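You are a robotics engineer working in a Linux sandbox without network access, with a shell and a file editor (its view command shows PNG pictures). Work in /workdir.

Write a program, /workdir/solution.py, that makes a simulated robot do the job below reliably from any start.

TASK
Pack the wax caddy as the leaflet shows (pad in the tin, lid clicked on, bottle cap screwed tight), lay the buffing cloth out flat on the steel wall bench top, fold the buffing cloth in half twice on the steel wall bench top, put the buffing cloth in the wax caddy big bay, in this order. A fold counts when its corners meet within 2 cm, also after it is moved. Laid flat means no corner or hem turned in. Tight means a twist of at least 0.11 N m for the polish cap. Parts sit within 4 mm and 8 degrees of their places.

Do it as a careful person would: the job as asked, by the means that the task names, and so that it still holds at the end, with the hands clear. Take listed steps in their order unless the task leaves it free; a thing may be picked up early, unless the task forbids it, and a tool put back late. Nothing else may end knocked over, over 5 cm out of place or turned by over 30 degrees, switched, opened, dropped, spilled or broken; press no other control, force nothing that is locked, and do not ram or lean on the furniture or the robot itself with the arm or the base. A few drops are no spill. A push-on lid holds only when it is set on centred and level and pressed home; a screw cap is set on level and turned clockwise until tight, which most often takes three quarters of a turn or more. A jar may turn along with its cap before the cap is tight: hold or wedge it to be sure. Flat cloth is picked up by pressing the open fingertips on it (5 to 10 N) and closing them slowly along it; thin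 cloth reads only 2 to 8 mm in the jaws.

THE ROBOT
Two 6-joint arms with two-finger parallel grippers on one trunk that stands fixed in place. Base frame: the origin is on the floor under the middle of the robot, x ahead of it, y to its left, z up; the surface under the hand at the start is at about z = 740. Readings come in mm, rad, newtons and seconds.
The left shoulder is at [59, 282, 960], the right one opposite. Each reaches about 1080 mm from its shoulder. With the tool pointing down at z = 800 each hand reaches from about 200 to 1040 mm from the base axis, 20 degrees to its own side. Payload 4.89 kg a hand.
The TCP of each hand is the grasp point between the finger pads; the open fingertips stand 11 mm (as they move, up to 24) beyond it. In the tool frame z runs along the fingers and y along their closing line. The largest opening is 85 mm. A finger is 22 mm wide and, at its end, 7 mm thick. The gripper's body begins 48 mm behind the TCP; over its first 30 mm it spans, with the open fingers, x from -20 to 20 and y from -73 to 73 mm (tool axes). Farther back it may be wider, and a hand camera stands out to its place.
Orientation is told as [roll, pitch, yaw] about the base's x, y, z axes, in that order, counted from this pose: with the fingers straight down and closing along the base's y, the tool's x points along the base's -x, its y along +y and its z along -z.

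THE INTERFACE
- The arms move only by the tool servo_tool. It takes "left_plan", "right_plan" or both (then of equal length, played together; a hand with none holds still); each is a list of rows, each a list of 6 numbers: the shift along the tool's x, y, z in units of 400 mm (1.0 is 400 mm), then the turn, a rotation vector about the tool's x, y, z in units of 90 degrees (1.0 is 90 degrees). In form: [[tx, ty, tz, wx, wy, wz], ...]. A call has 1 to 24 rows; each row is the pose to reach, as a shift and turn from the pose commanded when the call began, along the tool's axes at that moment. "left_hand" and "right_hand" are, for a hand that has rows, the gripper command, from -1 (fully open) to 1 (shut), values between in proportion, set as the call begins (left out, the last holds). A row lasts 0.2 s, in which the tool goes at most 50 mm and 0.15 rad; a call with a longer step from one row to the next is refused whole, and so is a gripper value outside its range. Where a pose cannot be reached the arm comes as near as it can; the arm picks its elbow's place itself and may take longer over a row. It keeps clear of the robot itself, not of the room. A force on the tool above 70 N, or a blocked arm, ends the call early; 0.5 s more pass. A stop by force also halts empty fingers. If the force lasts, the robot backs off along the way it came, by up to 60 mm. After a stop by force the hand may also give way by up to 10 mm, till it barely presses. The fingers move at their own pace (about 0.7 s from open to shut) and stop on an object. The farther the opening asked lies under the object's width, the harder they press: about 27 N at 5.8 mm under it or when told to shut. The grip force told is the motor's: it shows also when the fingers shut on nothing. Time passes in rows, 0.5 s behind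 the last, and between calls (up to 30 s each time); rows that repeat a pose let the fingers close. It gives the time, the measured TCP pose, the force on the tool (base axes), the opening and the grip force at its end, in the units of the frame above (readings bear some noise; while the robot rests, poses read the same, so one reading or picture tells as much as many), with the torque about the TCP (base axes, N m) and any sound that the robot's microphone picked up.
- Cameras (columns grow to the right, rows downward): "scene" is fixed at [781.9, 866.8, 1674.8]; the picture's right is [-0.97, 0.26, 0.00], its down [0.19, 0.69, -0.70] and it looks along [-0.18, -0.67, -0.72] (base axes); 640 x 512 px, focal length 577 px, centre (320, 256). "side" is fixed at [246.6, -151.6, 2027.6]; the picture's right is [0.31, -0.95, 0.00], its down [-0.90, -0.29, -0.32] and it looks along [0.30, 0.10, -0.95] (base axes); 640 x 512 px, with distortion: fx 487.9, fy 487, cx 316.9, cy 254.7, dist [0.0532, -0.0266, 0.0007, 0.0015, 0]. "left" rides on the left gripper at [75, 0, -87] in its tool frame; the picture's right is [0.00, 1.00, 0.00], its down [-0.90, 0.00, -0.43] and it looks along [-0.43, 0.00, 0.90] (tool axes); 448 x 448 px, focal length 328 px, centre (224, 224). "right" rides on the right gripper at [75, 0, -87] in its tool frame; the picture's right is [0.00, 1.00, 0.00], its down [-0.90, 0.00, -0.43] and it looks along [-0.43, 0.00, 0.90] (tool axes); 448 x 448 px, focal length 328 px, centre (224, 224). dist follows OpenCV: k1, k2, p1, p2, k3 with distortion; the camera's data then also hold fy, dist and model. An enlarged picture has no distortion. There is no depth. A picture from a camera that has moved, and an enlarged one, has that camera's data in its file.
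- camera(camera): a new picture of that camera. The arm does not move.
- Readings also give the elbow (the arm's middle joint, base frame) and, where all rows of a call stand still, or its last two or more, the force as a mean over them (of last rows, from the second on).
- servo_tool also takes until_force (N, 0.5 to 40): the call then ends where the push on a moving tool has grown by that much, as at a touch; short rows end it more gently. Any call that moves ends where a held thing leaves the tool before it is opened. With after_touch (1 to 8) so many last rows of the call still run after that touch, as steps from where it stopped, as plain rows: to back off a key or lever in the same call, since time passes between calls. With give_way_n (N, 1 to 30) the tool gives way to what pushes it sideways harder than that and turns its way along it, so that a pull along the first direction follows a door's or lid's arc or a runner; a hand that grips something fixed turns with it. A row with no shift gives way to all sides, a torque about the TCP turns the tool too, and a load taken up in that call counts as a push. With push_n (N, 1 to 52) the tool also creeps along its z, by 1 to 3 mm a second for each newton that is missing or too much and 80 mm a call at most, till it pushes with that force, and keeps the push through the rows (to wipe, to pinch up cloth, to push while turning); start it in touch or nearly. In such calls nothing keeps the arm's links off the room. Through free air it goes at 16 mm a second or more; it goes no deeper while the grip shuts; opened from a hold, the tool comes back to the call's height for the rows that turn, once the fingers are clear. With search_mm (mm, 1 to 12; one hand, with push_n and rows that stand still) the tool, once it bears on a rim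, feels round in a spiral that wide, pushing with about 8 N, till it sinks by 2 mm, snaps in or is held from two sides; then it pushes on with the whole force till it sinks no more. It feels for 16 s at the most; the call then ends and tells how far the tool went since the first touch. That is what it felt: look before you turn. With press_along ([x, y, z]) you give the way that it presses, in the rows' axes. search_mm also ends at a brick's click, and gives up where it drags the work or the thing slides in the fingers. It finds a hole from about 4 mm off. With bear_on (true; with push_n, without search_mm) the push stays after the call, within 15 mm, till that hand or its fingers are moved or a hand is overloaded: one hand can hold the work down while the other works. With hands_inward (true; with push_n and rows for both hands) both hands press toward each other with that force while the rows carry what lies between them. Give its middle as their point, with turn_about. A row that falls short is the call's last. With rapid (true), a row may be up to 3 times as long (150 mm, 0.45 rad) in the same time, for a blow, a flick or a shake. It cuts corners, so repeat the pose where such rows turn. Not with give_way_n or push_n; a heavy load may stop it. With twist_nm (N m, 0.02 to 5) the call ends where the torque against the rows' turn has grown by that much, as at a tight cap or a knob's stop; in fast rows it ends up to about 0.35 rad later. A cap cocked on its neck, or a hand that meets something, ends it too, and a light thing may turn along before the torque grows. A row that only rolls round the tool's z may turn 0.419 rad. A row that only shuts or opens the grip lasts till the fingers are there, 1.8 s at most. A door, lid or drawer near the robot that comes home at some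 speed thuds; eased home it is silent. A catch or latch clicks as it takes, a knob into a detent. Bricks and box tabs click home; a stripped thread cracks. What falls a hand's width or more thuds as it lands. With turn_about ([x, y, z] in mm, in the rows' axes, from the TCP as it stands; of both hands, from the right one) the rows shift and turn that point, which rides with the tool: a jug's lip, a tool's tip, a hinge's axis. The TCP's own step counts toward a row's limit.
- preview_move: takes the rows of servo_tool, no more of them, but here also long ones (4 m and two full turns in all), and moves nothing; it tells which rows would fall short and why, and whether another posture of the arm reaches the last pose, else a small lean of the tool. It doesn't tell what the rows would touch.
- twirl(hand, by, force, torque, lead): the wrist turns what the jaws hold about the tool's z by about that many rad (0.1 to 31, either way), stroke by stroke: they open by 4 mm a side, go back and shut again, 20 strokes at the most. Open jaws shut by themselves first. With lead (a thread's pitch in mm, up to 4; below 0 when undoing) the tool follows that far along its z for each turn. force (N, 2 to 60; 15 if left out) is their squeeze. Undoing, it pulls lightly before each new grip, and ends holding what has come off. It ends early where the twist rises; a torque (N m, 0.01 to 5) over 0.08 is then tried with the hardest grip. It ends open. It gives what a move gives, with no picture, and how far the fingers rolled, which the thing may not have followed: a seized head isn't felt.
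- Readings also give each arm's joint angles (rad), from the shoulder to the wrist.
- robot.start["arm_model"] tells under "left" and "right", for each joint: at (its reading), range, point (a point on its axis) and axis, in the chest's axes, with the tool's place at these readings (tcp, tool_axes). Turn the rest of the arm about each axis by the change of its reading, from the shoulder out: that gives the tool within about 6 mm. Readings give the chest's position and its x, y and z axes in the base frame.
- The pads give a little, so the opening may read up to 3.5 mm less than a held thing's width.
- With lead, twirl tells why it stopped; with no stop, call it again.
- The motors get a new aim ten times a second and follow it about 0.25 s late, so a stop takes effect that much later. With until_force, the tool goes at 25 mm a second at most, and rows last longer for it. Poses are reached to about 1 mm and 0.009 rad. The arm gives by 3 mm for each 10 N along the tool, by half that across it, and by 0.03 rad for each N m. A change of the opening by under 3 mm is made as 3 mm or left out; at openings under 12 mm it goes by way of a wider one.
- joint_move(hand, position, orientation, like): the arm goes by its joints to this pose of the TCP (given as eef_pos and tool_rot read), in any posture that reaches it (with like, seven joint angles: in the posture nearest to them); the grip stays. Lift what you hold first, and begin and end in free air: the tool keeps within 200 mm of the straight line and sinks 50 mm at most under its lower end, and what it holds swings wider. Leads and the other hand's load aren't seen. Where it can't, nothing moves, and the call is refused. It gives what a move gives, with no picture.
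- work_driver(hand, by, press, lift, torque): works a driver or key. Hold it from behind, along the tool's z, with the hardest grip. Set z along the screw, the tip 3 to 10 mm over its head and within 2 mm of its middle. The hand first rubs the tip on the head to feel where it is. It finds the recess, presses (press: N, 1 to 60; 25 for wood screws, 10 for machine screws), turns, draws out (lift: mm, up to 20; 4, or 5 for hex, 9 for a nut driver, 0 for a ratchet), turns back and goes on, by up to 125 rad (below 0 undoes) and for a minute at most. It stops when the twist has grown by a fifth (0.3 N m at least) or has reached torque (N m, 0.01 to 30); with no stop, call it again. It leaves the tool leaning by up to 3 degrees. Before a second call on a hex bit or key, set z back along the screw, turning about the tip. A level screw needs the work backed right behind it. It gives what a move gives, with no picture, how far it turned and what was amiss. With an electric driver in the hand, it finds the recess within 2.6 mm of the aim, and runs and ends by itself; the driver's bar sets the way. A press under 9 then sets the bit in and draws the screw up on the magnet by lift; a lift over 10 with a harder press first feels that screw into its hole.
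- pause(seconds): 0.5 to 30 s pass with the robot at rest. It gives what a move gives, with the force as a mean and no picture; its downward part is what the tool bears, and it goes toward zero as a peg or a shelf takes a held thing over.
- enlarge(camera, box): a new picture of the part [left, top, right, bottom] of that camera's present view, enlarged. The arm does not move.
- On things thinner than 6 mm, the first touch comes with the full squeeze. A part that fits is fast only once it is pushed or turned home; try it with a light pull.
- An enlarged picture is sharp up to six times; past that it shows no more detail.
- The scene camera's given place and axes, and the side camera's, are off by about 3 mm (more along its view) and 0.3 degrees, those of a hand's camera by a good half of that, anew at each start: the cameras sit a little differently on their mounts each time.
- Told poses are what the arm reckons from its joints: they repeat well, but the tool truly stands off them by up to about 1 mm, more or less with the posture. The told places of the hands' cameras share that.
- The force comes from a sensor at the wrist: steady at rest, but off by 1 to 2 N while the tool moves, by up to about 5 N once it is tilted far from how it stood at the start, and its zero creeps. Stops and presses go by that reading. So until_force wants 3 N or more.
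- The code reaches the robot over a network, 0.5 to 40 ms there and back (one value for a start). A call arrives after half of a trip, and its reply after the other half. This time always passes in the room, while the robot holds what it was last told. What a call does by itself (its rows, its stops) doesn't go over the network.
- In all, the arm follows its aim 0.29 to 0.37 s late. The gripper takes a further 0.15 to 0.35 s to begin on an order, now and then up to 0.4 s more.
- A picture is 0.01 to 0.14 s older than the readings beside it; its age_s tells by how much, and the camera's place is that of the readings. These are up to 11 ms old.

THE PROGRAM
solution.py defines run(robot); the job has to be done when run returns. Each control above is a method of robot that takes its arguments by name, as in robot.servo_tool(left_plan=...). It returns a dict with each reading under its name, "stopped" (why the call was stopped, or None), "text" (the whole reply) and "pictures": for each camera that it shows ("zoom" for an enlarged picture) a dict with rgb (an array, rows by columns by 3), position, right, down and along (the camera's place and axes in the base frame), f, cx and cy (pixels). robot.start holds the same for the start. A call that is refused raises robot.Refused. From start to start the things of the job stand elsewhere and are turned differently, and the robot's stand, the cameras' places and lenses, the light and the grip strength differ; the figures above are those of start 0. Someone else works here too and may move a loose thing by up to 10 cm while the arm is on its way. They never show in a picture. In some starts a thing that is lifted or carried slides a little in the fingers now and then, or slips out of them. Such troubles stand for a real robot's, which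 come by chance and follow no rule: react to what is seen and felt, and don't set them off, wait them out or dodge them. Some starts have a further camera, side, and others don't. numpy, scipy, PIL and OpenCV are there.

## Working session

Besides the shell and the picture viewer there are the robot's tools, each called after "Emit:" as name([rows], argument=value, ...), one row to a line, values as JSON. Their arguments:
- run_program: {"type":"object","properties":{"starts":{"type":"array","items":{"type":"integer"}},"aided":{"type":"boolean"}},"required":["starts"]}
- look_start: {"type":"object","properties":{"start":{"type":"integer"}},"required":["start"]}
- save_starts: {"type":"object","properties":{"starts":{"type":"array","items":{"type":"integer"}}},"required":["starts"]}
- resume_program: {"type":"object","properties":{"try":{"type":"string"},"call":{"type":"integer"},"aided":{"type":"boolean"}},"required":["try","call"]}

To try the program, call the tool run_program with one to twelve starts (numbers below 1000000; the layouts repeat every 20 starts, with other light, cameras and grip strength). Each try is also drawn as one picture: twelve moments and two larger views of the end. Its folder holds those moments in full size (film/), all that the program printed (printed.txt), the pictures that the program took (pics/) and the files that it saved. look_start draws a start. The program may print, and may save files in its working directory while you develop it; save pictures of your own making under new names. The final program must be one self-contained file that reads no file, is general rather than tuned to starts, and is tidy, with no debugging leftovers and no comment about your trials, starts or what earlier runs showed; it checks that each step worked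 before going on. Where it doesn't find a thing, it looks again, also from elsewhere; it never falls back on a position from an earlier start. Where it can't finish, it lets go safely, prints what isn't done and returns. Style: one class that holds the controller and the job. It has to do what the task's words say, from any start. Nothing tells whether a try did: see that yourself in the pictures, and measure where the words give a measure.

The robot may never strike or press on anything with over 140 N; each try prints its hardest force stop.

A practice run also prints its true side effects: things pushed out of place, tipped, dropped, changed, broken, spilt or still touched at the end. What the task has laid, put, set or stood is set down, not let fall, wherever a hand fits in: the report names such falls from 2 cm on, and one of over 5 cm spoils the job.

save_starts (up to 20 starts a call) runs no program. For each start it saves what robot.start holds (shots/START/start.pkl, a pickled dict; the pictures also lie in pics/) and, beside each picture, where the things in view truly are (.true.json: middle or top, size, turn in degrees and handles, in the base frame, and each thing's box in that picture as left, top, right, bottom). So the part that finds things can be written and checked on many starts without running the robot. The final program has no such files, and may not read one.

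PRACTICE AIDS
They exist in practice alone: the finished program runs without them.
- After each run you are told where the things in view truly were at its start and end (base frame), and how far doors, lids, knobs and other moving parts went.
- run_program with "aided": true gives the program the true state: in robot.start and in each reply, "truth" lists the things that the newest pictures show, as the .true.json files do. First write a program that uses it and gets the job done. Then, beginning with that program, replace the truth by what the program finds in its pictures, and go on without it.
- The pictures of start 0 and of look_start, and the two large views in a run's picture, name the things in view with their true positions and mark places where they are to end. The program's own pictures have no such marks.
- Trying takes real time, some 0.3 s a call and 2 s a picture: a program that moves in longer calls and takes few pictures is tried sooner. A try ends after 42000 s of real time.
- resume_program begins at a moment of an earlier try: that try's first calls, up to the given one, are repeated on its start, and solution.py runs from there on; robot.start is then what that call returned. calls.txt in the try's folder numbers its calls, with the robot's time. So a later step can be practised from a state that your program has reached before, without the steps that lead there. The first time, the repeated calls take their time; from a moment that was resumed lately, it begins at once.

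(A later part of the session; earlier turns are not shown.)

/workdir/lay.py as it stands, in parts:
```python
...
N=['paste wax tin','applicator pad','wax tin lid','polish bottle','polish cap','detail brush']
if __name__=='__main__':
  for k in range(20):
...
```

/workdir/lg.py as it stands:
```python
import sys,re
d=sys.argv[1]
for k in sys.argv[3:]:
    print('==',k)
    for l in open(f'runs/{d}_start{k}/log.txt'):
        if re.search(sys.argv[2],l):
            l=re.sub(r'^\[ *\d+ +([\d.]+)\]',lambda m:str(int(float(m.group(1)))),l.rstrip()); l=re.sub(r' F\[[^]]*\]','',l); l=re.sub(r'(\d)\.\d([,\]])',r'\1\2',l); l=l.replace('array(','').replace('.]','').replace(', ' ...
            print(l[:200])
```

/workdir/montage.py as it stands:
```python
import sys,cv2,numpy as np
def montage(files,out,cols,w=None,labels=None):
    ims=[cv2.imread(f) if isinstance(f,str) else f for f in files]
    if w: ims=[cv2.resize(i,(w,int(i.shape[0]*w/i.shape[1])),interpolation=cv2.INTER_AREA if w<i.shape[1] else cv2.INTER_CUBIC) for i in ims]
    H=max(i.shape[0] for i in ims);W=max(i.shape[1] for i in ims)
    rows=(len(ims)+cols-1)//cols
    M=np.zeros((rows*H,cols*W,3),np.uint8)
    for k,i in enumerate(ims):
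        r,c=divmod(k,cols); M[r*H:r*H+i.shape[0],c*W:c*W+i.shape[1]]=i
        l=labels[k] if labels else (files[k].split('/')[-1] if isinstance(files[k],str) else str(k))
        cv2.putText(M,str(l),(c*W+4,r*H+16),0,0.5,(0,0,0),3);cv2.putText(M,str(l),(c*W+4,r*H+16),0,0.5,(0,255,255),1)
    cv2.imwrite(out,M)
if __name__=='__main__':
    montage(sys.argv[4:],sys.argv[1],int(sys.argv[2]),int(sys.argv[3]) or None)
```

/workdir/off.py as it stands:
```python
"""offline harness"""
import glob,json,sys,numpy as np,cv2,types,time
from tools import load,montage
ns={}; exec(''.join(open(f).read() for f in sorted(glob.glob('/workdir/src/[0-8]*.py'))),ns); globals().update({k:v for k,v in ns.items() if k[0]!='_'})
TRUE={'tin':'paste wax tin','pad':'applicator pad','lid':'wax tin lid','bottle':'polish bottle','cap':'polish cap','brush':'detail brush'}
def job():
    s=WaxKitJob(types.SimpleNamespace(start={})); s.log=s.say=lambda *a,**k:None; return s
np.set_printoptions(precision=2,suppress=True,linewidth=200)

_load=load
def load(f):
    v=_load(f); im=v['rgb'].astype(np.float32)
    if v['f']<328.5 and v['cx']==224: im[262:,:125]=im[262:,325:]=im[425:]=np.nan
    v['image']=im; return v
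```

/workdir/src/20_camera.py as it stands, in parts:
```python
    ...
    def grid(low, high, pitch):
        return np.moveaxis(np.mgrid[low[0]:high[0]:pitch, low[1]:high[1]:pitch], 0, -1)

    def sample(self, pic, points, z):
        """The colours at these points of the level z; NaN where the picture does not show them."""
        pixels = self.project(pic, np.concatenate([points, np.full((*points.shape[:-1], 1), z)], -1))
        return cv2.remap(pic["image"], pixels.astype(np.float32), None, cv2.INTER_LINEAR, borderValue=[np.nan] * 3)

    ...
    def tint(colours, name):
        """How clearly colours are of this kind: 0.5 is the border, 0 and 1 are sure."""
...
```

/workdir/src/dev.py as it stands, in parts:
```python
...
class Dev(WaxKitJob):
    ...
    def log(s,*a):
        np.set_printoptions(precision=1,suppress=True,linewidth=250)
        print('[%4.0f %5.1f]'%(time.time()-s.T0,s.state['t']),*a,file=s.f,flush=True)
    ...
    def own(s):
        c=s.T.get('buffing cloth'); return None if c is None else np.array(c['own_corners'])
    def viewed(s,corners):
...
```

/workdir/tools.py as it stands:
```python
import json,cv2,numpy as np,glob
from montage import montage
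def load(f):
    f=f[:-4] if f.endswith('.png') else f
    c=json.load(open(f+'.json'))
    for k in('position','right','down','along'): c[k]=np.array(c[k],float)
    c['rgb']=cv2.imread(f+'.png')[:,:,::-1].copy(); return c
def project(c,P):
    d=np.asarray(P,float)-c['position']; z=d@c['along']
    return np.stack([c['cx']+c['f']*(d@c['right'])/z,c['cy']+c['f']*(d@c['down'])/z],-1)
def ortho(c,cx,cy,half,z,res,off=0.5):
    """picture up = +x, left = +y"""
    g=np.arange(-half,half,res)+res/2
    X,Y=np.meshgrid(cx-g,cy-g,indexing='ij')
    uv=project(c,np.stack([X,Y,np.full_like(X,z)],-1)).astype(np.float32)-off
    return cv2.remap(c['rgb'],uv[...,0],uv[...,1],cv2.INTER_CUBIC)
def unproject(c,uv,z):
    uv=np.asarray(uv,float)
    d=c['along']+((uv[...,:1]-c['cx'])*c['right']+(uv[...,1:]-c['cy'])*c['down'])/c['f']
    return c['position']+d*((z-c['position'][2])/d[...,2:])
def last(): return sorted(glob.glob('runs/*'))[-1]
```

Emit:
run_program(starts=[40,41,42,43,44,45,46,47,48,49,50,51], aided=true)

```text
start 40: the program ran to its end; ended at 1238 s after 766 calls; force stops 0; side effects: none; picture: runs/019_start40/film.png
truly, at the start (base frame, mm): paste wax tin middle [597.0, 390.0, 759.0], turned 129.0 degrees; polish bottle middle [530.0, 265.0, 784.0], turned 117.0 degrees; detail brush middle [672.0, 163.0, 778.0], turned -102.0 degrees; applicator pad middle [622.0, -25.0, 748.0], turned 128.0 degrees; wax tin lid middle [555.0, 167.0, 752.0], turned 110.0 degrees; polish cap middle [729.0, 4.0, 748.0], turned -41.0 degrees; buffing cloth middle [817.0, 313.0, 755.0], its own corners [[843.0, 354.0, 741.0], [905.0, 299.0, 758.0], [734.0, 218.0, 742.0], [780.0, 389.0, 741.0]], 30% lying open; steel wall bench top top [680.0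, -45.0, 740.0], turned -90.0 degrees; wax caddy big bay top [691.0, -380.0, 744.0], turned -90.0 degrees; wax caddy middle [730.0, -380.0, 755.0], turned -90.0 degrees
truly, at the end (base frame, mm): paste wax tin middle [839.0, -308.0, 763.0], turned -80.0 degrees; polish bottle middle [839.0, -386.0, 788.0], turned 74.0 degrees; detail brush middle [838.0, -450.0, 782.0], turned -101.0 degrees; applicator pad middle [839.0, -308.0, 786.0], turned -82.0 degrees; wax tin lid middle [839.0, -309.0, 786.0], turned -168.0 degrees; polish cap middle [839.0, -386.0, 831.0], turned -30.0 degrees; buffing cloth middle [643.0, -40.0, 755.0], its own corners [[636.0, -163.0, 741.0], [635.0, 66.0, 741.0], [586.0, 39.0, 744.0], [682.0, -54.0, 751.0]], 27% lying open; steel wall bench top top [680.0, -45.0, 740.0], turned -90.0 degrees; wax caddy big bay top [689.0, -375.0, 744.0], turned -90.0 degrees; wing nut middle [610.0, 770.0, 750.0], turned -90.0 degrees

start 41: the program ran to its end; ended at 955 s after 743 calls; force stops 0; side effects: wx cap on the floor; picture: runs/019_start41/film.png
truly, at the start (base frame, mm): paste wax tin middle [470.0, 152.0, 759.0], turned 173.0 degrees; polish bottle middle [583.0, 319.0, 784.0], turned 53.0 degrees; detail brush middle [505.0, 300.0, 778.0], turned 169.0 degrees; applicator pad middle [590.0, 191.0, 748.0], turned -29.0 degrees; wax tin lid middle [423.0, 361.0, 752.0], turned -121.0 degrees; polish cap middle [430.0, 280.0, 748.0], turned -138.0 degrees; buffing cloth middle [786.0, 321.0, 756.0], its own corners [[857.0, 378.0, 741.0], [867.0, 270.0, 757.0], [672.0, 303.0, 741.0], [789.0, 418.0, 741.0]], 31% lying open; steel wall bench top top [630.0, -45.0, 740.0], turned -90.0 degrees; wax caddy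 big bay top [641.0, -380.0, 744.0], turned -90.0 degrees; leaflet middle [900.0, -16.0, 873.0], turned -89.0 degrees
truly, at the end (base frame, mm): paste wax tin middle [787.0, -310.0, 763.0], turned -9.0 degrees; polish bottle middle [788.0, -386.0, 788.0], turned 80.0 degrees; detail brush middle [496.0, 693.0, 754.0], turned 126.0 degrees; applicator pad middle [786.0, -312.0, 786.0], turned 108.0 degrees; wax tin lid middle [787.0, -310.0, 786.0], turned 15.0 degrees; polish cap middle [-1081.0, -841.0, 13.0], turned 0.0 degrees; buffing cloth middle [633.0, -376.0, 749.0], its own corners [[568.0, -290.0, 748.0], [563.0, -305.0, 751.0], [564.0, -317.0, 745.0], [559.0, -316.0, 746.0]], 26% lying open; steel wall bench top top [630.0, -45.0, 740.0], turned -90.0 degrees; wax caddy big bay top [638.0, -376.0, 744.0], turned -90.0 degrees; wax caddy middle [677.0, -376.0, 755.0], turned -90.0 degrees

start 42: the program ran to its end; ended at 559 s after 349 calls; force stops 0; side effects: none; picture: runs/019_start42/film.png
truly, at the start (base frame, mm): paste wax tin middle [665.0, 128.0, 759.0], turned -11.0 degrees; polish bottle middle [497.0, 400.0, 784.0], turned 56.0 degrees; detail brush middle [474.0, 272.0, 778.0], turned 120.0 degrees; applicator pad middle [567.0, -28.0, 748.0], turned 129.0 degrees; wax tin lid middle [533.0, 161.0, 752.0], turned -38.0 degrees; polish cap middle [607.0, 279.0, 748.0], turned -63.0 degrees; buffing cloth middle [801.0, 382.0, 755.0], its own corners [[849.0, 439.0, 741.0], [905.0, 378.0, 760.0], [717.0, 321.0, 742.0], [752.0, 449.0, 741.0]], 30% lying open; steel wall bench top top [680.0, 5.0, 740.0], turned -90.0 degrees; wax caddy big bay top [691.0, -330.0, 744.0], turned -90.0 degrees; wax caddy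 middle [730.0, -330.0, 755.0], turned -90.0 degrees; leaflet middle [969.0, 79.0, 873.0], turned -87.0 degrees
truly, at the end (base frame, mm): paste wax tin middle [837.0, -260.0, 763.0], turned 123.0 degrees; polish bottle middle [840.0, -339.0, 788.0], turned -18.0 degrees; detail brush middle [838.0, -404.0, 782.0], turned 121.0 degrees; applicator pad middle [836.0, -259.0, 786.0], turned -97.0 degrees; wax tin lid middle [837.0, -260.0, 786.0], turned 120.0 degrees; polish cap middle [840.0, -339.0, 831.0], turned -76.0 degrees; buffing cloth middle [694.0, -322.0, 748.0], its own corners [[645.0, -235.0, 754.0], [630.0, -241.0, 749.0], [630.0, -242.0, 747.0], [644.0, -253.0, 757.0]], 26% lying open; steel wall bench top top [680.0, 5.0, 740.0], turned -90.0 degrees; wax caddy big bay top [690.0, -330.0, 744.0], turned -90.0 degrees

start 43: the program ran to its end; ended at 561 s after 331 calls; force stops 0; side effects: none; picture: runs/019_start43/film.png
truly, at the start (base frame, mm): paste wax tin middle [344.0, -13.0, 759.0], turned -151.0 degrees; polish bottle middle [374.0, 242.0, 784.0], turned -1.0 degrees; detail brush middle [645.0, 124.0, 778.0], turned -98.0 degrees; applicator pad middle [719.0, 142.0, 748.0], turned -101.0 degrees; wax tin lid middle [513.0, -6.0, 752.0], turned -98.0 degrees; polish cap middle [614.0, 341.0, 748.0], turned 8.0 degrees; buffing cloth middle [750.0, 306.0, 755.0], its own corners [[789.0, 347.0, 741.0], [849.0, 297.0, 753.0], [647.0, 235.0, 741.0], [713.0, 392.0, 741.0]], 32% lying open; steel wall bench top top [630.0, -45.0, 740.0], turned -90.0 degrees; wax caddy big bay top [641.0, -380.0, 744.0], turned -90.0 degrees; wax caddy middle [680.0, -380.0, 755.0], turned -90.0 degrees; leaflet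 middle [908.0, 39.0, 873.0], turned -86.0 degrees
truly, at the end (base frame, mm): paste wax tin middle [789.0, -307.0, 763.0], turned -1.0 degrees; polish bottle middle [792.0, -384.0, 788.0], turned 7.0 degrees; detail brush middle [790.0, -450.0, 782.0], turned -99.0 degrees; applicator pad middle [788.0, -305.0, 786.0], turned 63.0 degrees; wax tin lid middle [789.0, -307.0, 786.0], turned 37.0 degrees; polish cap middle [792.0, -384.0, 831.0], turned 72.0 degrees; buffing cloth middle [642.0, -331.0, 756.0], its own corners [[561.0, -309.0, 763.0], [638.0, -221.0, 776.0], [658.0, -214.0, 741.0], [568.0, -277.0, 745.0]], 33% lying open; steel wall bench top top [630.0, -45.0, 740.0], turned -90.0 degrees; wax caddy big bay top [641.0, -375.0, 744.0], turned -90.0 degrees; wing nut middle [560.0, 770.0, 750.0], turned -90.0 degrees; wax caddy middle [680.0, -375.0, 755.0], turned -90.0 degrees

start 44: the program ran to its end; ended at 1337 s after 971 calls; force stops 3, the hardest at 100 N; side effects: none; picture: runs/019_start44/film.png
truly, at the start (base frame, mm): paste wax tin middle [478.0, 35.0, 759.0], turned 59.0 degrees; polish bottle middle [514.0, 334.0, 784.0], turned -104.0 degrees; detail brush middle [409.0, 270.0, 778.0], turned 115.0 degrees; applicator pad middle [410.0, 118.0, 748.0], turned 113.0 degrees; wax tin lid middle [658.0, 84.0, 752.0], turned -117.0 degrees; polish cap middle [560.0, 126.0, 748.0], turned -124.0 degrees; buffing cloth middle [686.0, 382.0, 754.0], its own corners [[722.0, 429.0, 741.0], [790.0, 377.0, 753.0], [604.0, 307.0, 741.0], [634.0, 451.0, 741.0]], 33% lying open; steel wall bench top top [580.0, 5.0, 740.0], turned -90.0 degrees; wax caddy big bay top [591.0, -330.0, 744.0], turned -90.0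 degrees; wax caddy middle [630.0, -330.0, 755.0], turned -90.0 degrees
truly, at the end (base frame, mm): paste wax tin middle [706.0, -275.0, 763.0], turned -153.0 degrees; polish bottle middle [367.0, -137.0, 759.0], turned -127.0 degrees; detail brush middle [435.0, 758.0, 754.0], turned -164.0 degrees; applicator pad middle [705.0, -276.0, 786.0], turned -89.0 degrees; wax tin lid middle [706.0, -275.0, 786.0], turned 20.0 degrees; polish cap middle [404.0, -165.0, 759.0], turned 53.0 degrees; buffing cloth middle [455.0, 48.0, 742.0], its own corners [[308.0, -102.0, 744.0], [305.0, 192.0, 741.0], [601.0, 198.0, 741.0], [564.0, -49.0, 741.0]], 97% lying open; steel wall bench top top [580.0, 5.0, 740.0], turned -90.0 degrees; wax caddy big bay top [555.0, -334.0, 744.0], turned -93.0 degrees; wax caddy middle [594.0, -336.0, 755.0], turned -93.0 degrees

start 45: the program ran to its end; ended at 1201 s after 782 calls; force stops 0; side effects: none; picture: runs/019_start45/film.png
truly, at the start (base frame, mm): paste wax tin middle [663.0, 386.0, 759.0], turned -168.0 degrees; polish bottle middle [537.0, 373.0, 784.0], turned -19.0 degrees; detail brush middle [593.0, 313.0, 778.0], turned -116.0 degrees; applicator pad middle [796.0, -22.0, 748.0], turned -65.0 degrees; wax tin lid middle [595.0, 28.0, 752.0], turned -163.0 degrees; polish cap middle [459.0, 127.0, 748.0], turned 60.0 degrees; buffing cloth middle [824.0, 311.0, 757.0], its own corners [[868.0, 378.0, 741.0], [912.0, 295.0, 753.0], [723.0, 238.0, 742.0], [807.0, 396.0, 741.0]], 31% lying open; steel wall bench top top [680.0, -45.0, 740.0], turned -90.0 degrees; wax caddy big bay top [691.0, -380.0, 744.0], turned -90.0 degrees; wax caddy middle [730.0, -380.0, 755.0], turned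 -90.0 degrees
truly, at the end (base frame, mm): paste wax tin middle [845.0, -307.0, 763.0], turned -33.0 degrees; polish bottle middle [844.0, -385.0, 788.0], turned -41.0 degrees; detail brush middle [842.0, -451.0, 782.0], turned -116.0 degrees; applicator pad middle [847.0, -306.0, 786.0], turned 71.0 degrees; wax tin lid middle [845.0, -307.0, 786.0], turned -30.0 degrees; polish cap middle [844.0, -385.0, 831.0], turned 96.0 degrees; buffing cloth middle [519.0, 8.0, 741.0], its own corners [[670.0, 154.0, 741.0], [667.0, -137.0, 743.0], [370.0, -141.0, 741.0], [428.0, 110.0, 741.0]], 100% lying open; steel wall bench top top [680.0, -45.0, 740.0], turned -90.0 degrees; wax caddy big bay top [694.0, -374.0, 744.0], turned -91.0 degrees

start 46: the program ran to its end; ended at 592 s after 368 calls; force stops 0; side effects: none; picture: runs/019_start46/film.png
truly, at the start (base frame, mm): paste wax tin middle [650.0, -6.0, 759.0], turned -145.0 degrees; polish bottle middle [304.0, 206.0, 784.0], turned -78.0 degrees; detail brush middle [589.0, 395.0, 778.0], turned 1.0 degrees; applicator pad middle [488.0, 105.0, 748.0], turned -40.0 degrees; wax tin lid middle [442.0, 279.0, 752.0], turned -15.0 degrees; polish cap middle [374.0, 361.0, 748.0], turned -137.0 degrees; buffing cloth middle [724.0, 301.0, 754.0], its own corners [[763.0, 344.0, 741.0], [825.0, 285.0, 763.0], [630.0, 220.0, 742.0], [684.0, 373.0, 741.0]], 31% lying open; steel wall bench top top [580.0, -45.0, 740.0], turned -90.0 degrees; wax caddy big bay top [591.0, -380.0, 744.0], turned -90.0 degrees; wax caddy middle [630.0, -380.0, 755.0], turned -90.0 degrees; leaflet middle [871.0, -34.0, 873.0], turned -91.0 degrees
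truly, at the end (base frame, mm): paste wax tin middle [740.0, -315.0, 763.0], turned -11.0 degrees; polish bottle middle [738.0, -392.0, 788.0], turned -73.0 degrees; detail brush middle [738.0, -456.0, 782.0], turned 1.0 degrees; applicator pad middle [740.0, -316.0, 786.0], turned 96.0 degrees; wax tin lid middle [740.0, -315.0, 786.0], turned 121.0 degrees; polish cap middle [738.0, -392.0, 831.0], turned -76.0 degrees; buffing cloth middle [590.0, -375.0, 748.0], its own corners [[536.0, -293.0, 750.0], [517.0, -301.0, 751.0], [516.0, -302.0, 747.0], [530.0, -314.0, 757.0]], 26% lying open; steel wall bench top top [580.0, -45.0, 740.0], turned -90.0 degrees; wax caddy big bay top [589.0, -379.0, 744.0], turned -91.0 degrees; wing nut middle [510.0, 770.0, 750.0], turned -90.0 degrees; wax caddy middle [628.0, -380.0, 755.0], turned -91.0 degrees; tall head nut middle [510.0, 830.0, 754.0], turned -90.0 degrees; air cleaner lid middle [590.0, 800.0, 746.0], turned -90.0 degrees

start 47: the program ran to its end; ended at 745 s after 470 calls; force stops 0; side effects: none; picture: runs/019_start47/film.png
truly, at the start (base frame, mm): paste wax tin middle [640.0, -124.0, 759.0], turned -176.0 degrees; polish bottle middle [434.0, 161.0, 784.0], turned 38.0 degrees; detail brush middle [603.0, 236.0, 778.0], turned -127.0 degrees; applicator pad middle [781.0, 42.0, 748.0], turned -166.0 degrees; wax tin lid middle [576.0, 116.0, 752.0], turned 156.0 degrees; polish cap middle [687.0, 273.0, 748.0], turned 59.0 degrees; buffing cloth middle [803.0, 330.0, 756.0], its own corners [[896.0, 383.0, 741.0], [886.0, 275.0, 755.0], [696.0, 309.0, 742.0], [802.0, 412.0, 741.0]], 31% lying open; steel wall bench top top [730.0, -95.0, 740.0], turned -90.0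 degrees; wax caddy big bay top [741.0, -430.0, 744.0], turned -90.0 degrees
truly, at the end (base frame, mm): paste wax tin middle [889.0, -364.0, 763.0], turned -39.0 degrees; polish bottle middle [890.0, -441.0, 788.0], turned 12.0 degrees; detail brush middle [889.0, -506.0, 782.0], turned -127.0 degrees; applicator pad middle [889.0, -365.0, 786.0], turned -30.0 degrees; wax tin lid middle [889.0, -364.0, 786.0], turned -83.0 degrees; polish cap middle [890.0, -441.0, 831.0], turned 90.0 degrees; buffing cloth middle [733.0, -436.0, 751.0], its own corners [[637.0, -395.0, 745.0], [660.0, -373.0, 748.0], [665.0, -360.0, 748.0], [659.0, -383.0, 745.0]], 28% lying open; steel wall bench top top [730.0, -95.0, 740.0], turned -90.0 degrees; wax caddy big bay top [740.0, -430.0, 744.0], turned -90.0 degrees; wing nut middle [660.0, 720.0, 750.0], turned -90.0 degrees

start 48: the program ran to its end; ended at 590 s after 390 calls; force stops 0; side effects: none; picture: runs/019_start48/film.png
truly, at the start (base frame, mm): paste wax tin middle [434.0, 392.0, 759.0], turned -81.0 degrees; polish bottle middle [491.0, 96.0, 784.0], turned 167.0 degrees; detail brush middle [313.0, 238.0, 778.0], turned 140.0 degrees; applicator pad middle [411.0, 183.0, 748.0], turned 99.0 degrees; wax tin lid middle [619.0, 190.0, 752.0], turned -25.0 degrees; polish cap middle [449.0, 531.0, 748.0], turned 170.0 degrees; buffing cloth middle [703.0, 472.0, 756.0], its own corners [[739.0, 510.0, 741.0], [790.0, 442.0, 757.0], [601.0, 416.0, 741.0], [704.0, 565.0, 741.0]], 31% lying open; steel wall bench top top [580.0, 55.0, 740.0], turned -90.0 degrees; wax caddy big bay top [591.0, -280.0, 744.0], turned -90.0 degrees; wax caddy middle [630.0, -280.0, 755.0], turned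 -90.0 degrees; leaflet middle [828.0, 82.0, 873.0], turned -85.0 degrees
truly, at the end (base frame, mm): paste wax tin middle [742.0, -212.0, 763.0], turned 55.0 degrees; polish bottle middle [742.0, -287.0, 788.0], turned 131.0 degrees; detail brush middle [741.0, -353.0, 782.0], turned 140.0 degrees; applicator pad middle [741.0, -213.0, 786.0], turned -9.0 degrees; wax tin lid middle [742.0, -212.0, 786.0], turned 99.0 degrees; polish cap middle [742.0, -287.0, 831.0], turned -173.0 degrees; buffing cloth middle [597.0, -247.0, 756.0], its own corners [[579.0, -134.0, 771.0], [592.0, -155.0, 760.0], [559.0, -182.0, 745.0], [525.0, -207.0, 751.0]], 28% lying open; steel wall bench top top [580.0, 55.0, 740.0], turned -90.0 degrees; wax caddy big bay top [593.0, -278.0, 744.0], turned -90.0 degrees; wax caddy middle [632.0, -278.0, 755.0], turned -90.0 degrees

start 49: the program ran to its end; ended at 1160 s after 767 calls; force stops 0; side effects: none; picture: runs/019_start49/film.png
truly, at the start (base frame, mm): paste wax tin middle [349.0, 9.0, 759.0], turned -133.0 degrees; polish bottle middle [599.0, 415.0, 784.0], turned -73.0 degrees; detail brush middle [533.0, 104.0, 778.0], turned 96.0 degrees; applicator pad middle [615.0, 2.0, 748.0], turned 41.0 degrees; wax tin lid middle [465.0, -93.0, 752.0], turned 160.0 degrees; polish cap middle [410.0, 306.0, 748.0], turned 168.0 degrees; buffing cloth middle [750.0, 256.0, 756.0], its own corners [[792.0, 294.0, 741.0], [835.0, 230.0, 764.0], [659.0, 217.0, 742.0], [714.0, 344.0, 741.0]], 30% lying open; steel wall bench top top [630.0, -95.0, 740.0], turned -90.0 degrees; wax caddy big bay top [641.0, -430.0, 744.0], turned -90.0 degrees; wax caddy middle [680.0, -430.0, 755.0], turned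 -90.0 degrees; leaflet middle [883.0, -51.0, 873.0], turned -100.0 degrees
truly, at the end (base frame, mm): paste wax tin middle [786.0, -366.0, 763.0], turned -84.0 degrees; polish bottle middle [787.0, -442.0, 788.0], turned -116.0 degrees; detail brush middle [787.0, -509.0, 782.0], turned 97.0 degrees; applicator pad middle [786.0, -366.0, 786.0], turned 180.0 degrees; wax tin lid middle [786.0, -366.0, 786.0], turned -64.0 degrees; polish cap middle [787.0, -442.0, 831.0], turned 149.0 degrees; buffing cloth middle [451.0, 8.0, 741.0], its own corners [[597.0, -143.0, 741.0], [302.0, -136.0, 742.0], [301.0, 155.0, 741.0], [555.0, 110.0, 741.0]], 100% lying open; steel wall bench top top [630.0, -95.0, 740.0], turned -90.0 degrees; wax caddy big bay top [638.0, -433.0, 744.0], turned -90.0 degrees; wing nut middle [560.0, 720.0, 750.0], turned -90.0 degrees; tall head nut middle [560.0, 780.0, 754.0], turned -90.0 degrees; wax caddy middle [677.0, -433.0, 755.0], turned -90.0 degrees; air cleaner lid middle [640.0, 750.0, 746.0], turned -90.0 degrees; tall head nut middle [560.0, 835.0, 754.0], turned -90.0 degrees

start 50: the program ran to its end; ended at 1200 s after 764 calls; force stops 0; side effects: none; picture: runs/019_start50/film.png
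truly, at the start (base frame, mm): paste wax tin middle [609.0, -40.0, 759.0], turned -131.0 degrees; polish bottle middle [535.0, 363.0, 784.0], turned 156.0 degrees; detail brush middle [593.0, 415.0, 778.0], turned -92.0 degrees; applicator pad middle [482.0, 114.0, 748.0], turned 45.0 degrees; wax tin lid middle [302.0, 46.0, 752.0], turned 41.0 degrees; polish cap middle [406.0, 316.0, 748.0], turned -37.0 degrees; buffing cloth middle [716.0, 343.0, 755.0], its own corners [[739.0, 416.0, 741.0], [818.0, 358.0, 762.0], [643.0, 236.0, 741.0], [666.0, 417.0, 741.0]], 31% lying open; steel wall bench top top [580.0, -45.0, 740.0], turned -90.0 degrees; wax caddy big bay top [591.0, -380.0, 744.0], turned -90.0 degrees; leaflet middle [863.0, 0.0, 873.0], turned -84.0 degrees; wax caddy middle [630.0, -380.0, 755.0], turned -90.0 degrees
truly, at the end (base frame, mm): paste wax tin middle [739.0, -315.0, 763.0], turned 6.0 degrees; polish bottle middle [741.0, -390.0, 788.0], turned 130.0 degrees; detail brush middle [739.0, -456.0, 782.0], turned -94.0 degrees; applicator pad middle [738.0, -315.0, 786.0], turned -179.0 degrees; wax tin lid middle [739.0, -315.0, 786.0], turned 177.0 degrees; polish cap middle [741.0, -390.0, 831.0], turned -6.0 degrees; buffing cloth middle [446.0, 15.0, 742.0], its own corners [[580.0, -46.0, 741.0], [303.0, -135.0, 744.0], [296.0, 158.0, 741.0], [548.0, 113.0, 741.0]], 89% lying open; steel wall bench top top [580.0, -45.0, 740.0], turned -90.0 degrees; wax caddy big bay top [590.0, -381.0, 744.0], turned -90.0 degrees; wing nut middle [510.0, 770.0, 750.0], turned -90.0 degrees; wax caddy middle [629.0, -381.0, 755.0], turned -90.0 degrees; tall head nut middle [510.0, 830.0, 754.0], turned -90.0 degrees; air cleaner lid middle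 [590.0, 800.0, 746.0], turned -90.0 degrees

start 51: the program ran to its end; ended at 714 s after 476 calls; force stops 0; side effects: none; picture: runs/019_start51/film.png
truly, at the start (base frame, mm): paste wax tin middle [334.0, -31.0, 759.0], turned 72.0 degrees; polish bottle middle [607.0, 299.0, 784.0], turned 144.0 degrees; detail brush middle [581.0, 75.0, 778.0], turned -4.0 degrees; applicator pad middle [545.0, 183.0, 748.0], turned -79.0 degrees; wax tin lid middle [553.0, -80.0, 752.0], turned -115.0 degrees; polish cap middle [669.0, -173.0, 748.0], turned 77.0 degrees; buffing cloth middle [779.0, 193.0, 754.0], its own corners [[812.0, 232.0, 741.0], [882.0, 193.0, 748.0], [680.0, 126.0, 741.0], [755.0, 280.0, 741.0]], 30% lying open; steel wall bench top top [630.0, -145.0, 740.0], turned -90.0 degrees; wax caddy big bay top [641.0, -480.0, 744.0], turned -90.0 degrees; leaflet middle [897.0, -100.0, 873.0], turned -98.0 degrees
truly, at the end (base frame, mm): paste wax tin middle [792.0, -412.0, 763.0], turned -115.0 degrees; polish bottle middle [793.0, -488.0, 788.0], turned 115.0 degrees; detail brush middle [793.0, -555.0, 782.0], turned -5.0 degrees; applicator pad middle [792.0, -411.0, 786.0], turned 53.0 degrees; wax tin lid middle [792.0, -412.0, 786.0], turned 15.0 degrees; polish cap middle [793.0, -488.0, 831.0], turned -144.0 degrees; buffing cloth middle [643.0, -470.0, 748.0], its own corners [[577.0, -398.0, 756.0], [575.0, -396.0, 747.0], [572.0, -403.0, 745.0], [568.0, -411.0, 751.0]], 26% lying open; steel wall bench top top [630.0, -145.0, 740.0], turned -90.0 degrees; wax caddy big bay top [643.0, -478.0, 744.0], turned -90.0 degrees; wax caddy middle [682.0, -478.0, 755.0], turned -90.0 degrees
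```

```bash
cd /workdir; for k in 40 41 42 43 44 45 46 47 48 49 50 51; do echo "== $k: $(grep -E 'PACKED|FAILED|DONE' runs/019_start$k/log.txt | cut -c1-110 | tr '\n' ' ') again=$(grep -c 'look again' runs/019_start$k/log.txt) searched=$(grep -c searched runs/019_start$k/log.txt) $(tail -1 runs/019_start$k/log.txt | cut -c1-14)"; done; python3 lg.py 019 'VIEW|HOIST|SPREAD|HAUL|taut|flat\?|blocked|GAUGE' 40 | cut -c1-150 | head -70
```

```text
== 40: [1376 391.2] PACKED [6658 1235.5] FAILED Unfinished('the cloth could not be laid flat') Traceback (most recent call last):     s.fold_and_stow(); s.log('DONE')  again=0 searched=2 
== 41: [2618 638.2] FAILED PACK Unfinished('the cap could not be found or picked up') Traceback (most recent call las     try: s.pack_caddy(); s.log('PACKED') [4548 953.0] DONE  again=4 searched=2 [4548 953.0] D
== 42: [1343 401.9] PACKED [2677 557.2] DONE  again=0 searched=1 [2677 557.2] D
== 43: [1314 367.9] PACKED [2852 558.8] DONE  again=0 searched=2 [2852 558.8] D
== 44: [1901 481.2] FAILED PACK Unfinished('the cap could not be found or picked up') Traceback (most recent call las     try: s.pack_caddy(); s.log('PACKED') [7027 1332.7] FAILED Unfinished('the cloth could not be laid flat') Traceback (most recent call last):     s.fold_and_stow(); s.log('DONE')  again=1 searched=2 
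== 45: [1418 408.3] PACKED [6411 1197.0] FAILED Unfinished('the cloth could not be laid flat') Traceback (most recent call last):     s.fold_and_stow(); s.log('DONE')  again=0 searched=3 
== 46: [1305 350.9] PACKED [3075 589.7] DONE  again=0 searched=2 [3075 589.7] D
== 47: [1596 417.4] PACKED [4197 743.1] DONE  again=0 searched=1 [4197 743.1] D
== 48: [1400 413.4] PACKED [2837 588.0] DONE  again=0 searched=4 [2837 588.0] D
== 49: [1236 340.5] PACKED [6361 1156.6] FAILED Unfinished('the cloth could not be laid flat') Traceback (most recent call last):     s.fold_and_stow(); s.log('DONE')  again=1 searched=2 
== 50: [1249 367.3] PACKED [6257 1195.9] FAILED Unfinished('the cloth could not be laid flat') Traceback (most recent call last):     s.fold_and_stow(); s.log('DONE')  again=0 searched=1 
== 51: [1474 428.0] PACKED [3648 712.2] DONE  again=5 searched=2 [3648 712.2] D
== 40
400 VIEW p47 0.296 0.3 804.0 0.6T3 4.7 4.9 7.8T1 8.9 [[843,354,741],[905,299,758],[734,218,742],[780,389,741]]
400 HOIST [782.  387] 0.6
430 VIEW p52 0.756 0.77 764.0 0.4T1 0.9T3 4.3 5.7 7.1 [[685,-37,741],[470,-83,742],[540,33,741],[750,201,741]]
430 HOIST [471.9 -84] 0.4
466 VIEW p57 0.637 0.65 769.0 1.1T1 4.0 4.6 4.6 6.0 [[702,-43,741],[759,-187,742],[631,-10,741],[504,65,741]]
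466 HOIST [ 760.6 -186] 3.1
499 VIEW p62 0.599 0.61 771.0 1.7T1 3.2 4.6 6.3 6.7 [[598,-41,742],[753,-182,742],[605,-5,741],[539,71,741]]
499 HOIST [548.7 113] 3.2
526 VIEW p67 0.502 0.51 766.0 0.9T1 4.4 5.6 5.6 9.3 [[628,38,741],[525,-54,742],[525,46,741],[679,164,742]]
526 HOIST [526.8 -53] 0.9
557 VIEW p72 0.617 0.63 771.0 0.4T2 1.7T1 3.8 5.2 6.3 [[550,-81,741],[753,-185,742],[470,-122,741],[588,94,741]]
557 SPREAD
572 taut 170 | l [566,95,1087] o2.5 g6.0 | r [566,-75,1086] o2.5 g9.2 stopped in row 3 (left hand): the force on the tool changed by as much
591 VIEW p77 0.826 0.85 765.0 0.6T2 1.3T1 2.3 5.5 11.4 [[631,139,742],[639,-89,742],[348,-112,741],[401,101,749]]
591 HAUL
609 VIEW p82 0.840 0.86 763.0 0.8T2 2.0T1 2.2 4.2 [[741,142,741],[747,-93,742],[454,-107,741],[506,107,752]]
609 SPREAD
624 taut 212 | l [565,116,1088] o2.5 g28.8 | r [566,-95,1087] o2.5 g28.6 stopped in row 5 (left hand): the force on the tool changed by as much
643 VIEW p87 0.871 0.89 757.0 1.1T1 1.5 1.7T2 4.6 [[550,162,741],[782,152,742],[775,-142,741],[541,-112,749]]
643 HAUL
661 VIEW p92 0.881 0.9 753.0 1.1T1 1.2T2 1.6 3.8 [[440,164,741],[674,155,742],[670,-138,741],[432,-115,741]]
661 SPREAD
678 taut 212 | l [565,116,1088] o2.8 g8.3 | r [564,-95,1088] o2.8 g10.6 stopped in row 6 (left hand): the force on the tool changed by as much
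697 VIEW p97 0.877 0.9 753.0 1.2T1 1.5T2 1.6 4.6 [[543,159,741],[776,152,742],[773,-142,741],[538,-117,742]]
697 HAUL
715 VIEW p102 0.882 0.91 753.0 1.1T1 1.4T2 1.7 3.8 [[434,160,741],[669,155,742],[668,-139,741],[429,-119,741]]
715 SPREAD
733 taut 213 | l [564,116,1088] o2.5 g28.4 | r [566,-96,1089] o2.8 g4.2 stopped in row 5 (left hand): the force on the tool changed by as much
752 VIEW p107 0.875 0.9 753.0 1.0T1 1.5 1.5T2 4.5 [[541,154,741],[775,150,742],[774,-143,741],[539,-122,741]]
752 HAUL
770 VIEW p112 0.880 0.9 753.0 1.2T1 1.7 2.0T2 3.9 [[432,156,741],[667,152,742],[668,-140,741],[430,-124,741]]
770 SPREAD
788 taut 213 | l [565,116,1088] o2.5 g24.5 | r [564,-96,1087] o2.8 g6.3 stopped in row 5 (left hand): the force on the tool changed by as much
810 VIEW p117 0.879 0.9 753.0 1.4 1.6T1 1.7T2 4.8 [[539,159,741],[773,153,742],[771,-142,741],[537,-117,742]]
810 HAUL
829 VIEW p122 0.881 0.89 753.0 1.6T1 1.6T2 1.8 4.3 [[429,160,741],[664,157,742],[665,-137,741],[427,-119,741]]
829 SPREAD
846 taut 214 | l [564,117,1087] o2.8 g7.5 | r [565,-96,1087] o2.8 g11.0 stopped in row 5 (left hand): the force on the tool changed by as much
866 VIEW p127 0.878 0.91 754.0 1.3 1.4T1 1.9T2 4.3 [[541,158,741],[776,152,742],[772,-142,741],[536,-118,741]]
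866 HAUL
885 VIEW p132 0.881 0.92 753.0 1.0T1 1.7 1.8T2 3.3 [[432,159,741],[668,154,742],[667,-139,741],[428,-120,741]]
885 SPREAD
903 taut 213 | l [565,117,1088] o2.8 g10.4 | r [564,-95,1088] o2.5 g29.4 stopped in row 5 (left hand): the force on the tool changed by as much
922 VIEW p137 0.831 0.86 764.0 1.3T1 1.4 4.8 6.4 [[539,156,741],[774,157,742],[772,-89,741],[554,-119,744]]
922 HAUL
940 VIEW p142 0.876 0.9 752.0 1.0T1 1.4 2.5T2 3.9 [[429,157,741],[664,166,742],[677,-124,742],[443,-121,741]]
940 SPREAD
951 lifted | l [627,147,765] o2.5 g24.7 | r [443,144,767] o2.5 g29.0 stopped in row 1 (left hand): the arm was blocked (arm near the other
952 taut 183 | l [627,147,766] o2.5 g24.1 | r [444,144,767] o2.5 g29.2 stopped in row 1 (left hand): the arm was blocked (forearm on the othe
968 VIEW p147 0.856 0.88 754.0 1.5T1 1.6 2.4T2 3.7 [[444,155,742],[670,165,741],[682,-127,741],[448,-114,741]]
968 HAUL
987 VIEW p152 0.874 0.89 754.0 1.2 1.4T1 2.6T2 3.7 [[535,153,741],[771,165,742],[779,-130,741],[543,-117,741]]
987 SPREAD
1001 taut 184 | l [734,151,766] o3.1 g5.4 | r [550,138,775] o2.5 g29.1 stopped in row 3 (left hand): the arm was blocked (arm near the other
1019 VIEW p157 0.866 0.89 755.0 1.6 1.9T1 2.2T2 4.3 [[542,157,741],[768,189,741],[807,-101,741],[571,-111,741]]
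1019 HAUL
1027 VIEW p162 0.866 0.89 755.0 1.4 1.7T1 1.8T2 3.7 [[542,157,741],[768,189,741],[807,-101,741],[571,-111,741]]
1027 SPREAD
1030 blocked | l [737,177,904] o36.0 g0.1 | r [548,146,900] o36.3 g0.0
1040 VIEW p167 0.867 0.89 755.0 1.7 1.8T2 1.9T1 3.7 [[542,157,741],[768,189,741],[807,-101,741],[571,-111,741]]
1040 SPREAD
1054 taut 185 | l [539,104,850] o0.0 g0.0 | r [558,-79,850] o1.9 g10.0 stopped in row 3 (left hand): the held thing left the tool; the comman
1082 VIEW p172 0.413 0.43 774.0 0.8T1 4.4 4.6 5.4 5.8 [[552,29,741],[645,-58,743],[509,60,743],[430,140,745]]
1082 HOIST [646.2 -57] 0.8
1118 VIEW p177 0.639 0.67 772.0 0.9T0 2.2T1 5.7 6.2 6.3 [[703,104,741],[752,-179,744],[640,11,741],[473,11,741]]
1118 HOIST [702.  102] 0.9
1146 VIEW p182 0.433 0.46 768.0 3.6 4.1T2 4.2 5.8 6.3 [[718,160,743],[581,12,742],[534,-90,742],[591,99,756]]
1146 HOIST [631.  213] 3.6
1179 VIEW p187 0.412 0.42 764.0 3.3 4.8 5.7 5.7T2 7.6 [[748,82,746],[557,-1,743],[566,-53,762],[611,112,745]]
```

```bash
cd /workdir && cat > vs.py <<'E'
"""python3 vs.py run start[:first[:last[:step]]] ... : plan views of the cloth at each VIEW"""
from off import *
import re
def tile(b,lab,half=230,px=300,gain=1.7):
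    v=load(b); s=job(); T=v['known'].get('buffing cloth') if 'known' in v else v['cloth']; m=np.array(T['centre'][:2]); p=2*half/px
    pts=s.grid(m-half,m+half,p)[:px,:px]; im=np.nan_to_num(s.sample(v,pts,741))
    g=im.mean(-1); mask=s.tint(cv2.GaussianBlur(im,(0,0),1),'purple')>.5
    g=cv2.GaussianBlur(g,(0,0),.7); mu=np.median(g[mask]) if mask.any() else 100
    o=np.where(mask,np.clip(150+(g/mu-1)*420,0,255),255).astype(np.uint8); im=cv2.cvtColor(o,cv2.COLOR_GRAY2BGR)
    for i,c in enumerate(T['own_corners']):
        q=((np.array(c[:2])-(m-half))/p).astype(int); cv2.circle(im,(int(q[1]),int(q[0])),3,(0,0,255),1); cv2.putText(im,'%d'%i+(':%d'%(c[2]-740) if c[2]>743 else ''),(int(q[1])+3,int(q[0])+12),0,.4,(0,0,255),1)
    cv2.putText(im,lab,(3,12),0,.42,(200,0,0),1); cv2.rectangle(im,(0,0),(px-1,px-1),(0,0,0),1); return im
def sheet(ims,cols=6):
    while len(ims)%cols: ims.append(ims[0]*0)
    cv2.imwrite('m1.png',np.vstack([np.hstack(ims[i:i+cols]) for i in range(0,len(ims),cols)]))
if __name__=='__main__':
    ims=[]
    for a in sys.argv[2:]:
        k,*sl=a.split(':'); d=f'runs/{sys.argv[1]}_start{k}'; L=open(d+'/log.txt').read().split('\n'); V=[]
        for i,l in enumerate(L):
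            m=re.search(r'VIEW p(\d+) ([\d.]+)',l)
            if m:
                act=next((re.search('HOIST|SPREAD|HAUL|GAUGE|UNTUCK|FLIP|TUG',x).group(0) for x in L[i+1:i+6] if re.search('HOIST|SPREAD|HAUL|GAUGE|UNTUCK|FLIP|TUG',x)),'')
                V.append((glob.glob(d+'/p%03d_*.png'%int(m.group(1)))[0],f'{k}/{len(V)} {m.group(2)} then {act}'))
        for b,lab in V[slice(*[int(x) if x else None for x in sl]) if sl else slice(None)]: ims.append(tile(b,lab))
    sheet(ims)
E
python3 vs.py 019 40:0:12 45:0:12 49:0:6 50:0:6
```

```text
(no output)
```

View /workdir/m1.png

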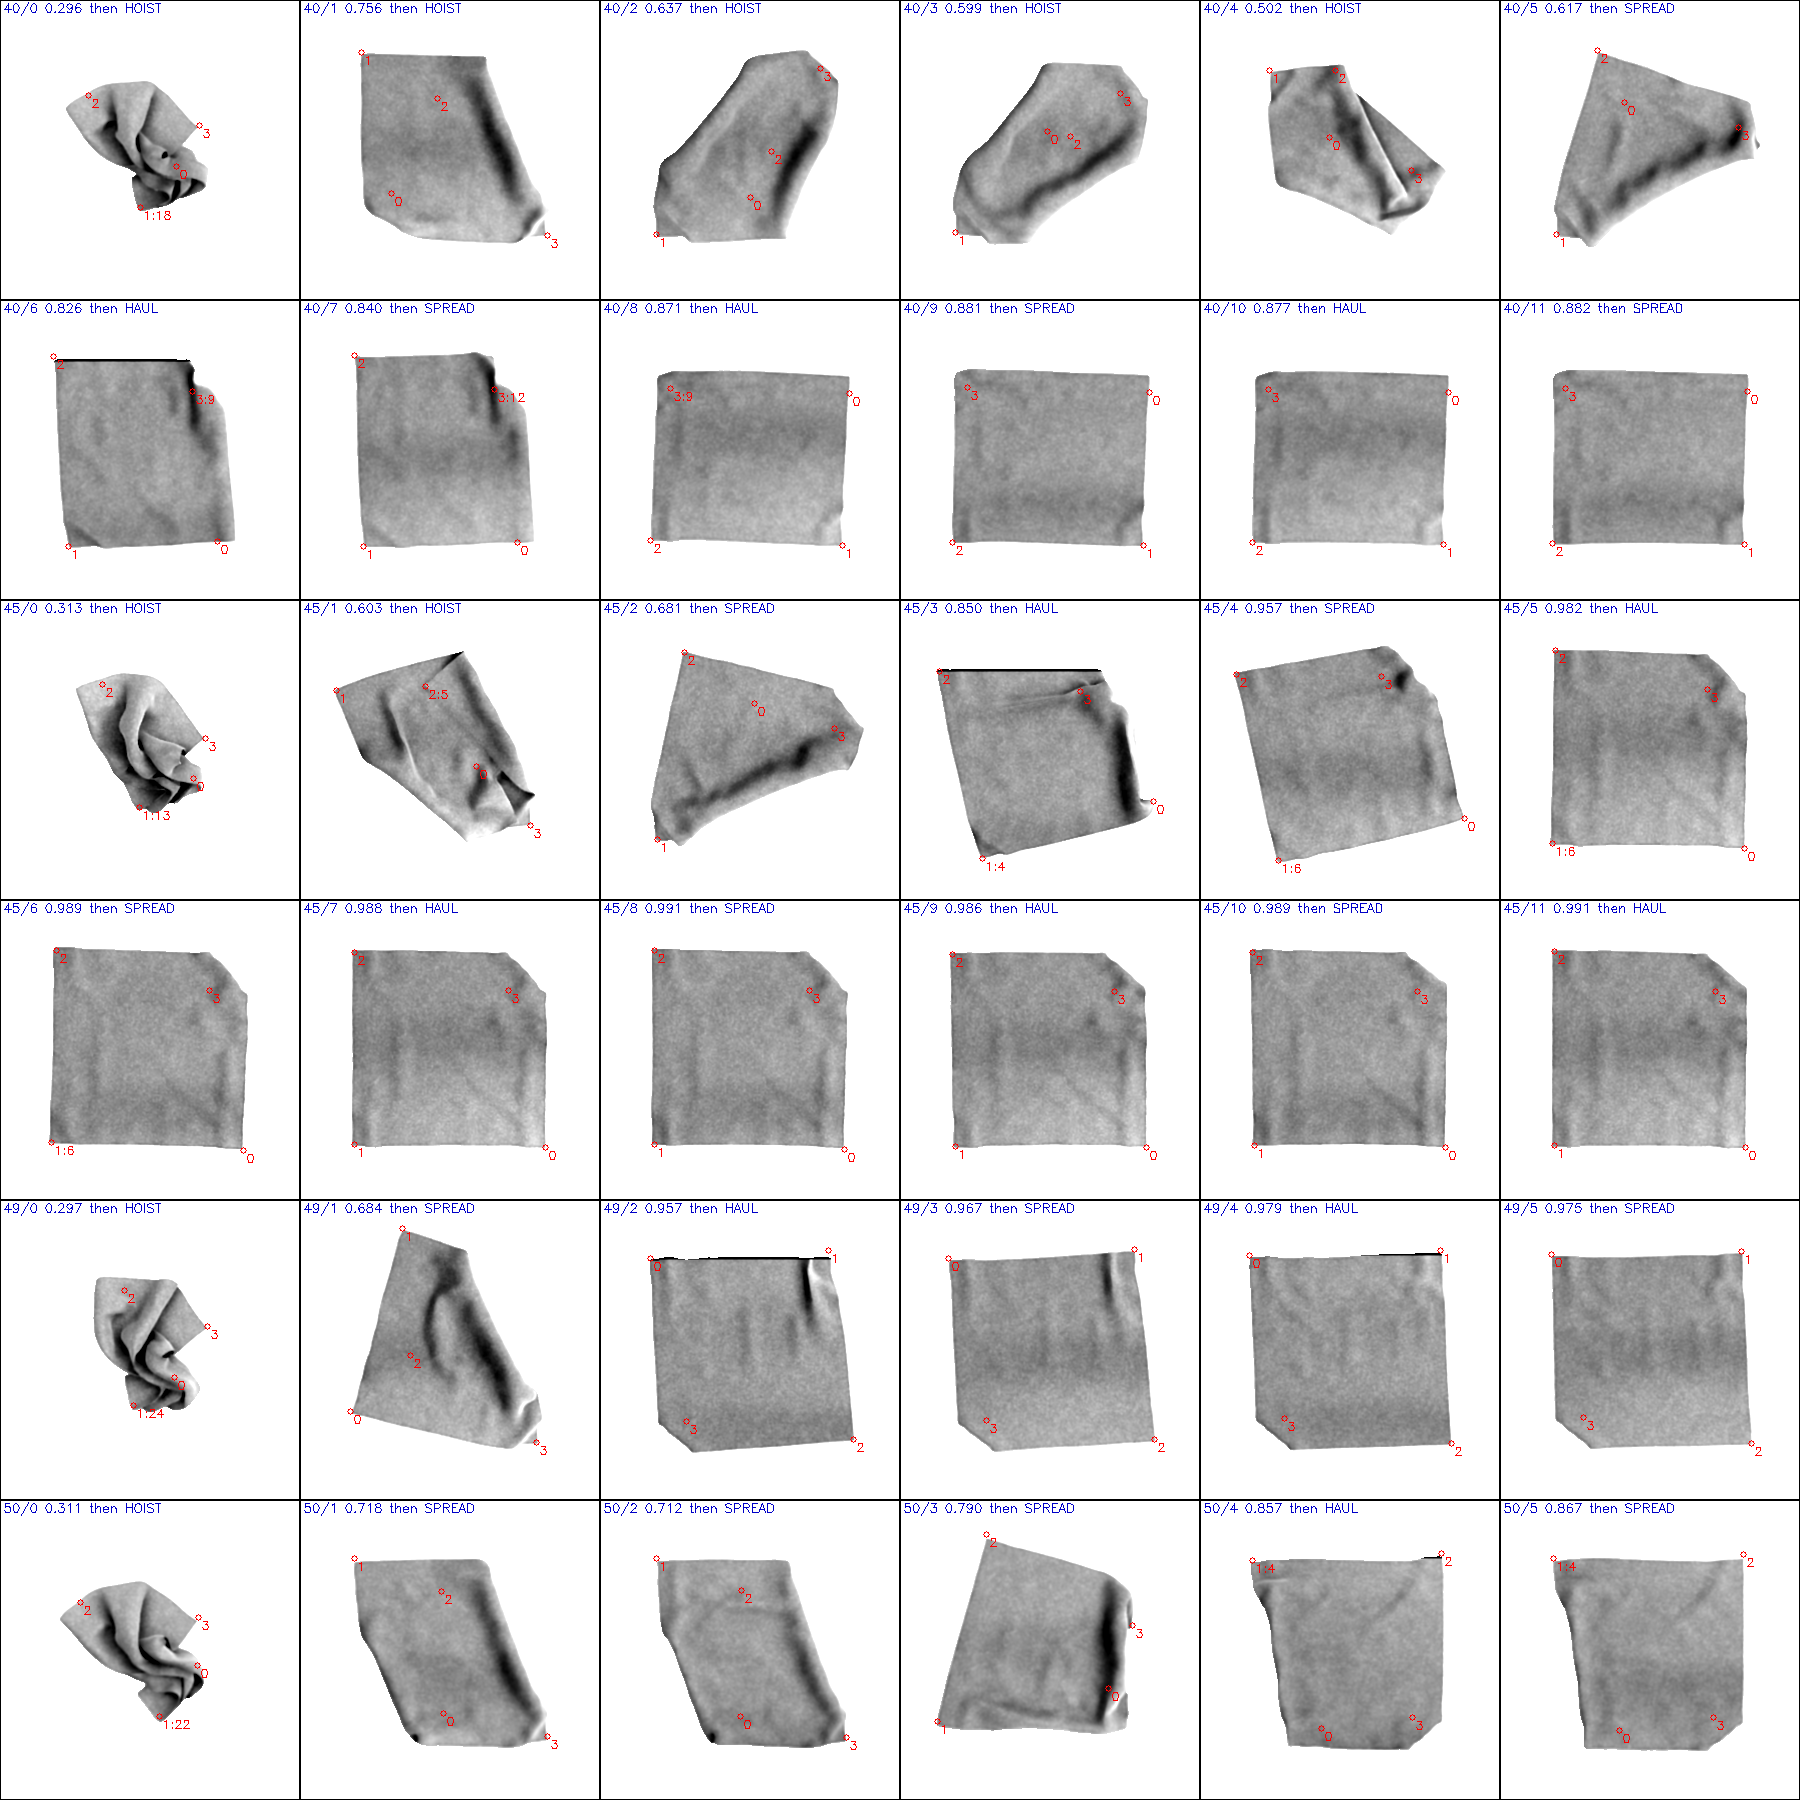

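```bash
cd /workdir && ls runs/019_start45/film runs/019_start49/film | head -40; python3 montage.py m1.png 6 330 runs/019_start45/film/*0[4-9]*.png runs/019_start49/film/*0[4-9]*.png runs/019_start50/film/*0[4-9]*.png 2>&1 | tail -1
```

```text
runs/019_start45/film:
00_0s.png
01_41s.png
02_95s.png
03_137s.png
04_200s.png
05_286s.png
06_399s.png
07_551s.png
08_760s.png
09_892s.png
10_1041s.png
11_1201s.png

runs/019_start49/film:
00_0s.png
01_42s.png
02_84s.png
03_128s.png
04_180s.png
05_257s.png
06_401s.png
07_555s.png
08_727s.png
09_851s.png
10_997s.png
11_1160s.png
```

```bash
cd /workdir && python3 vs.py 019 41 42 43 46 47 48 51 44:0:8 && python3 -c "
import cv2; im=cv2.imread('/workdir/m1.png'); print(im.shape)"; cp m1.png m2.png; python3 montage.py m1.png 6 330 runs/019_start45/film/*0[4-9]*.png runs/019_start49/film/*0[4-9]*.png runs/019_start50/film/*0[4-9]*.png
```

```text
(2700, 1800, 3)
```

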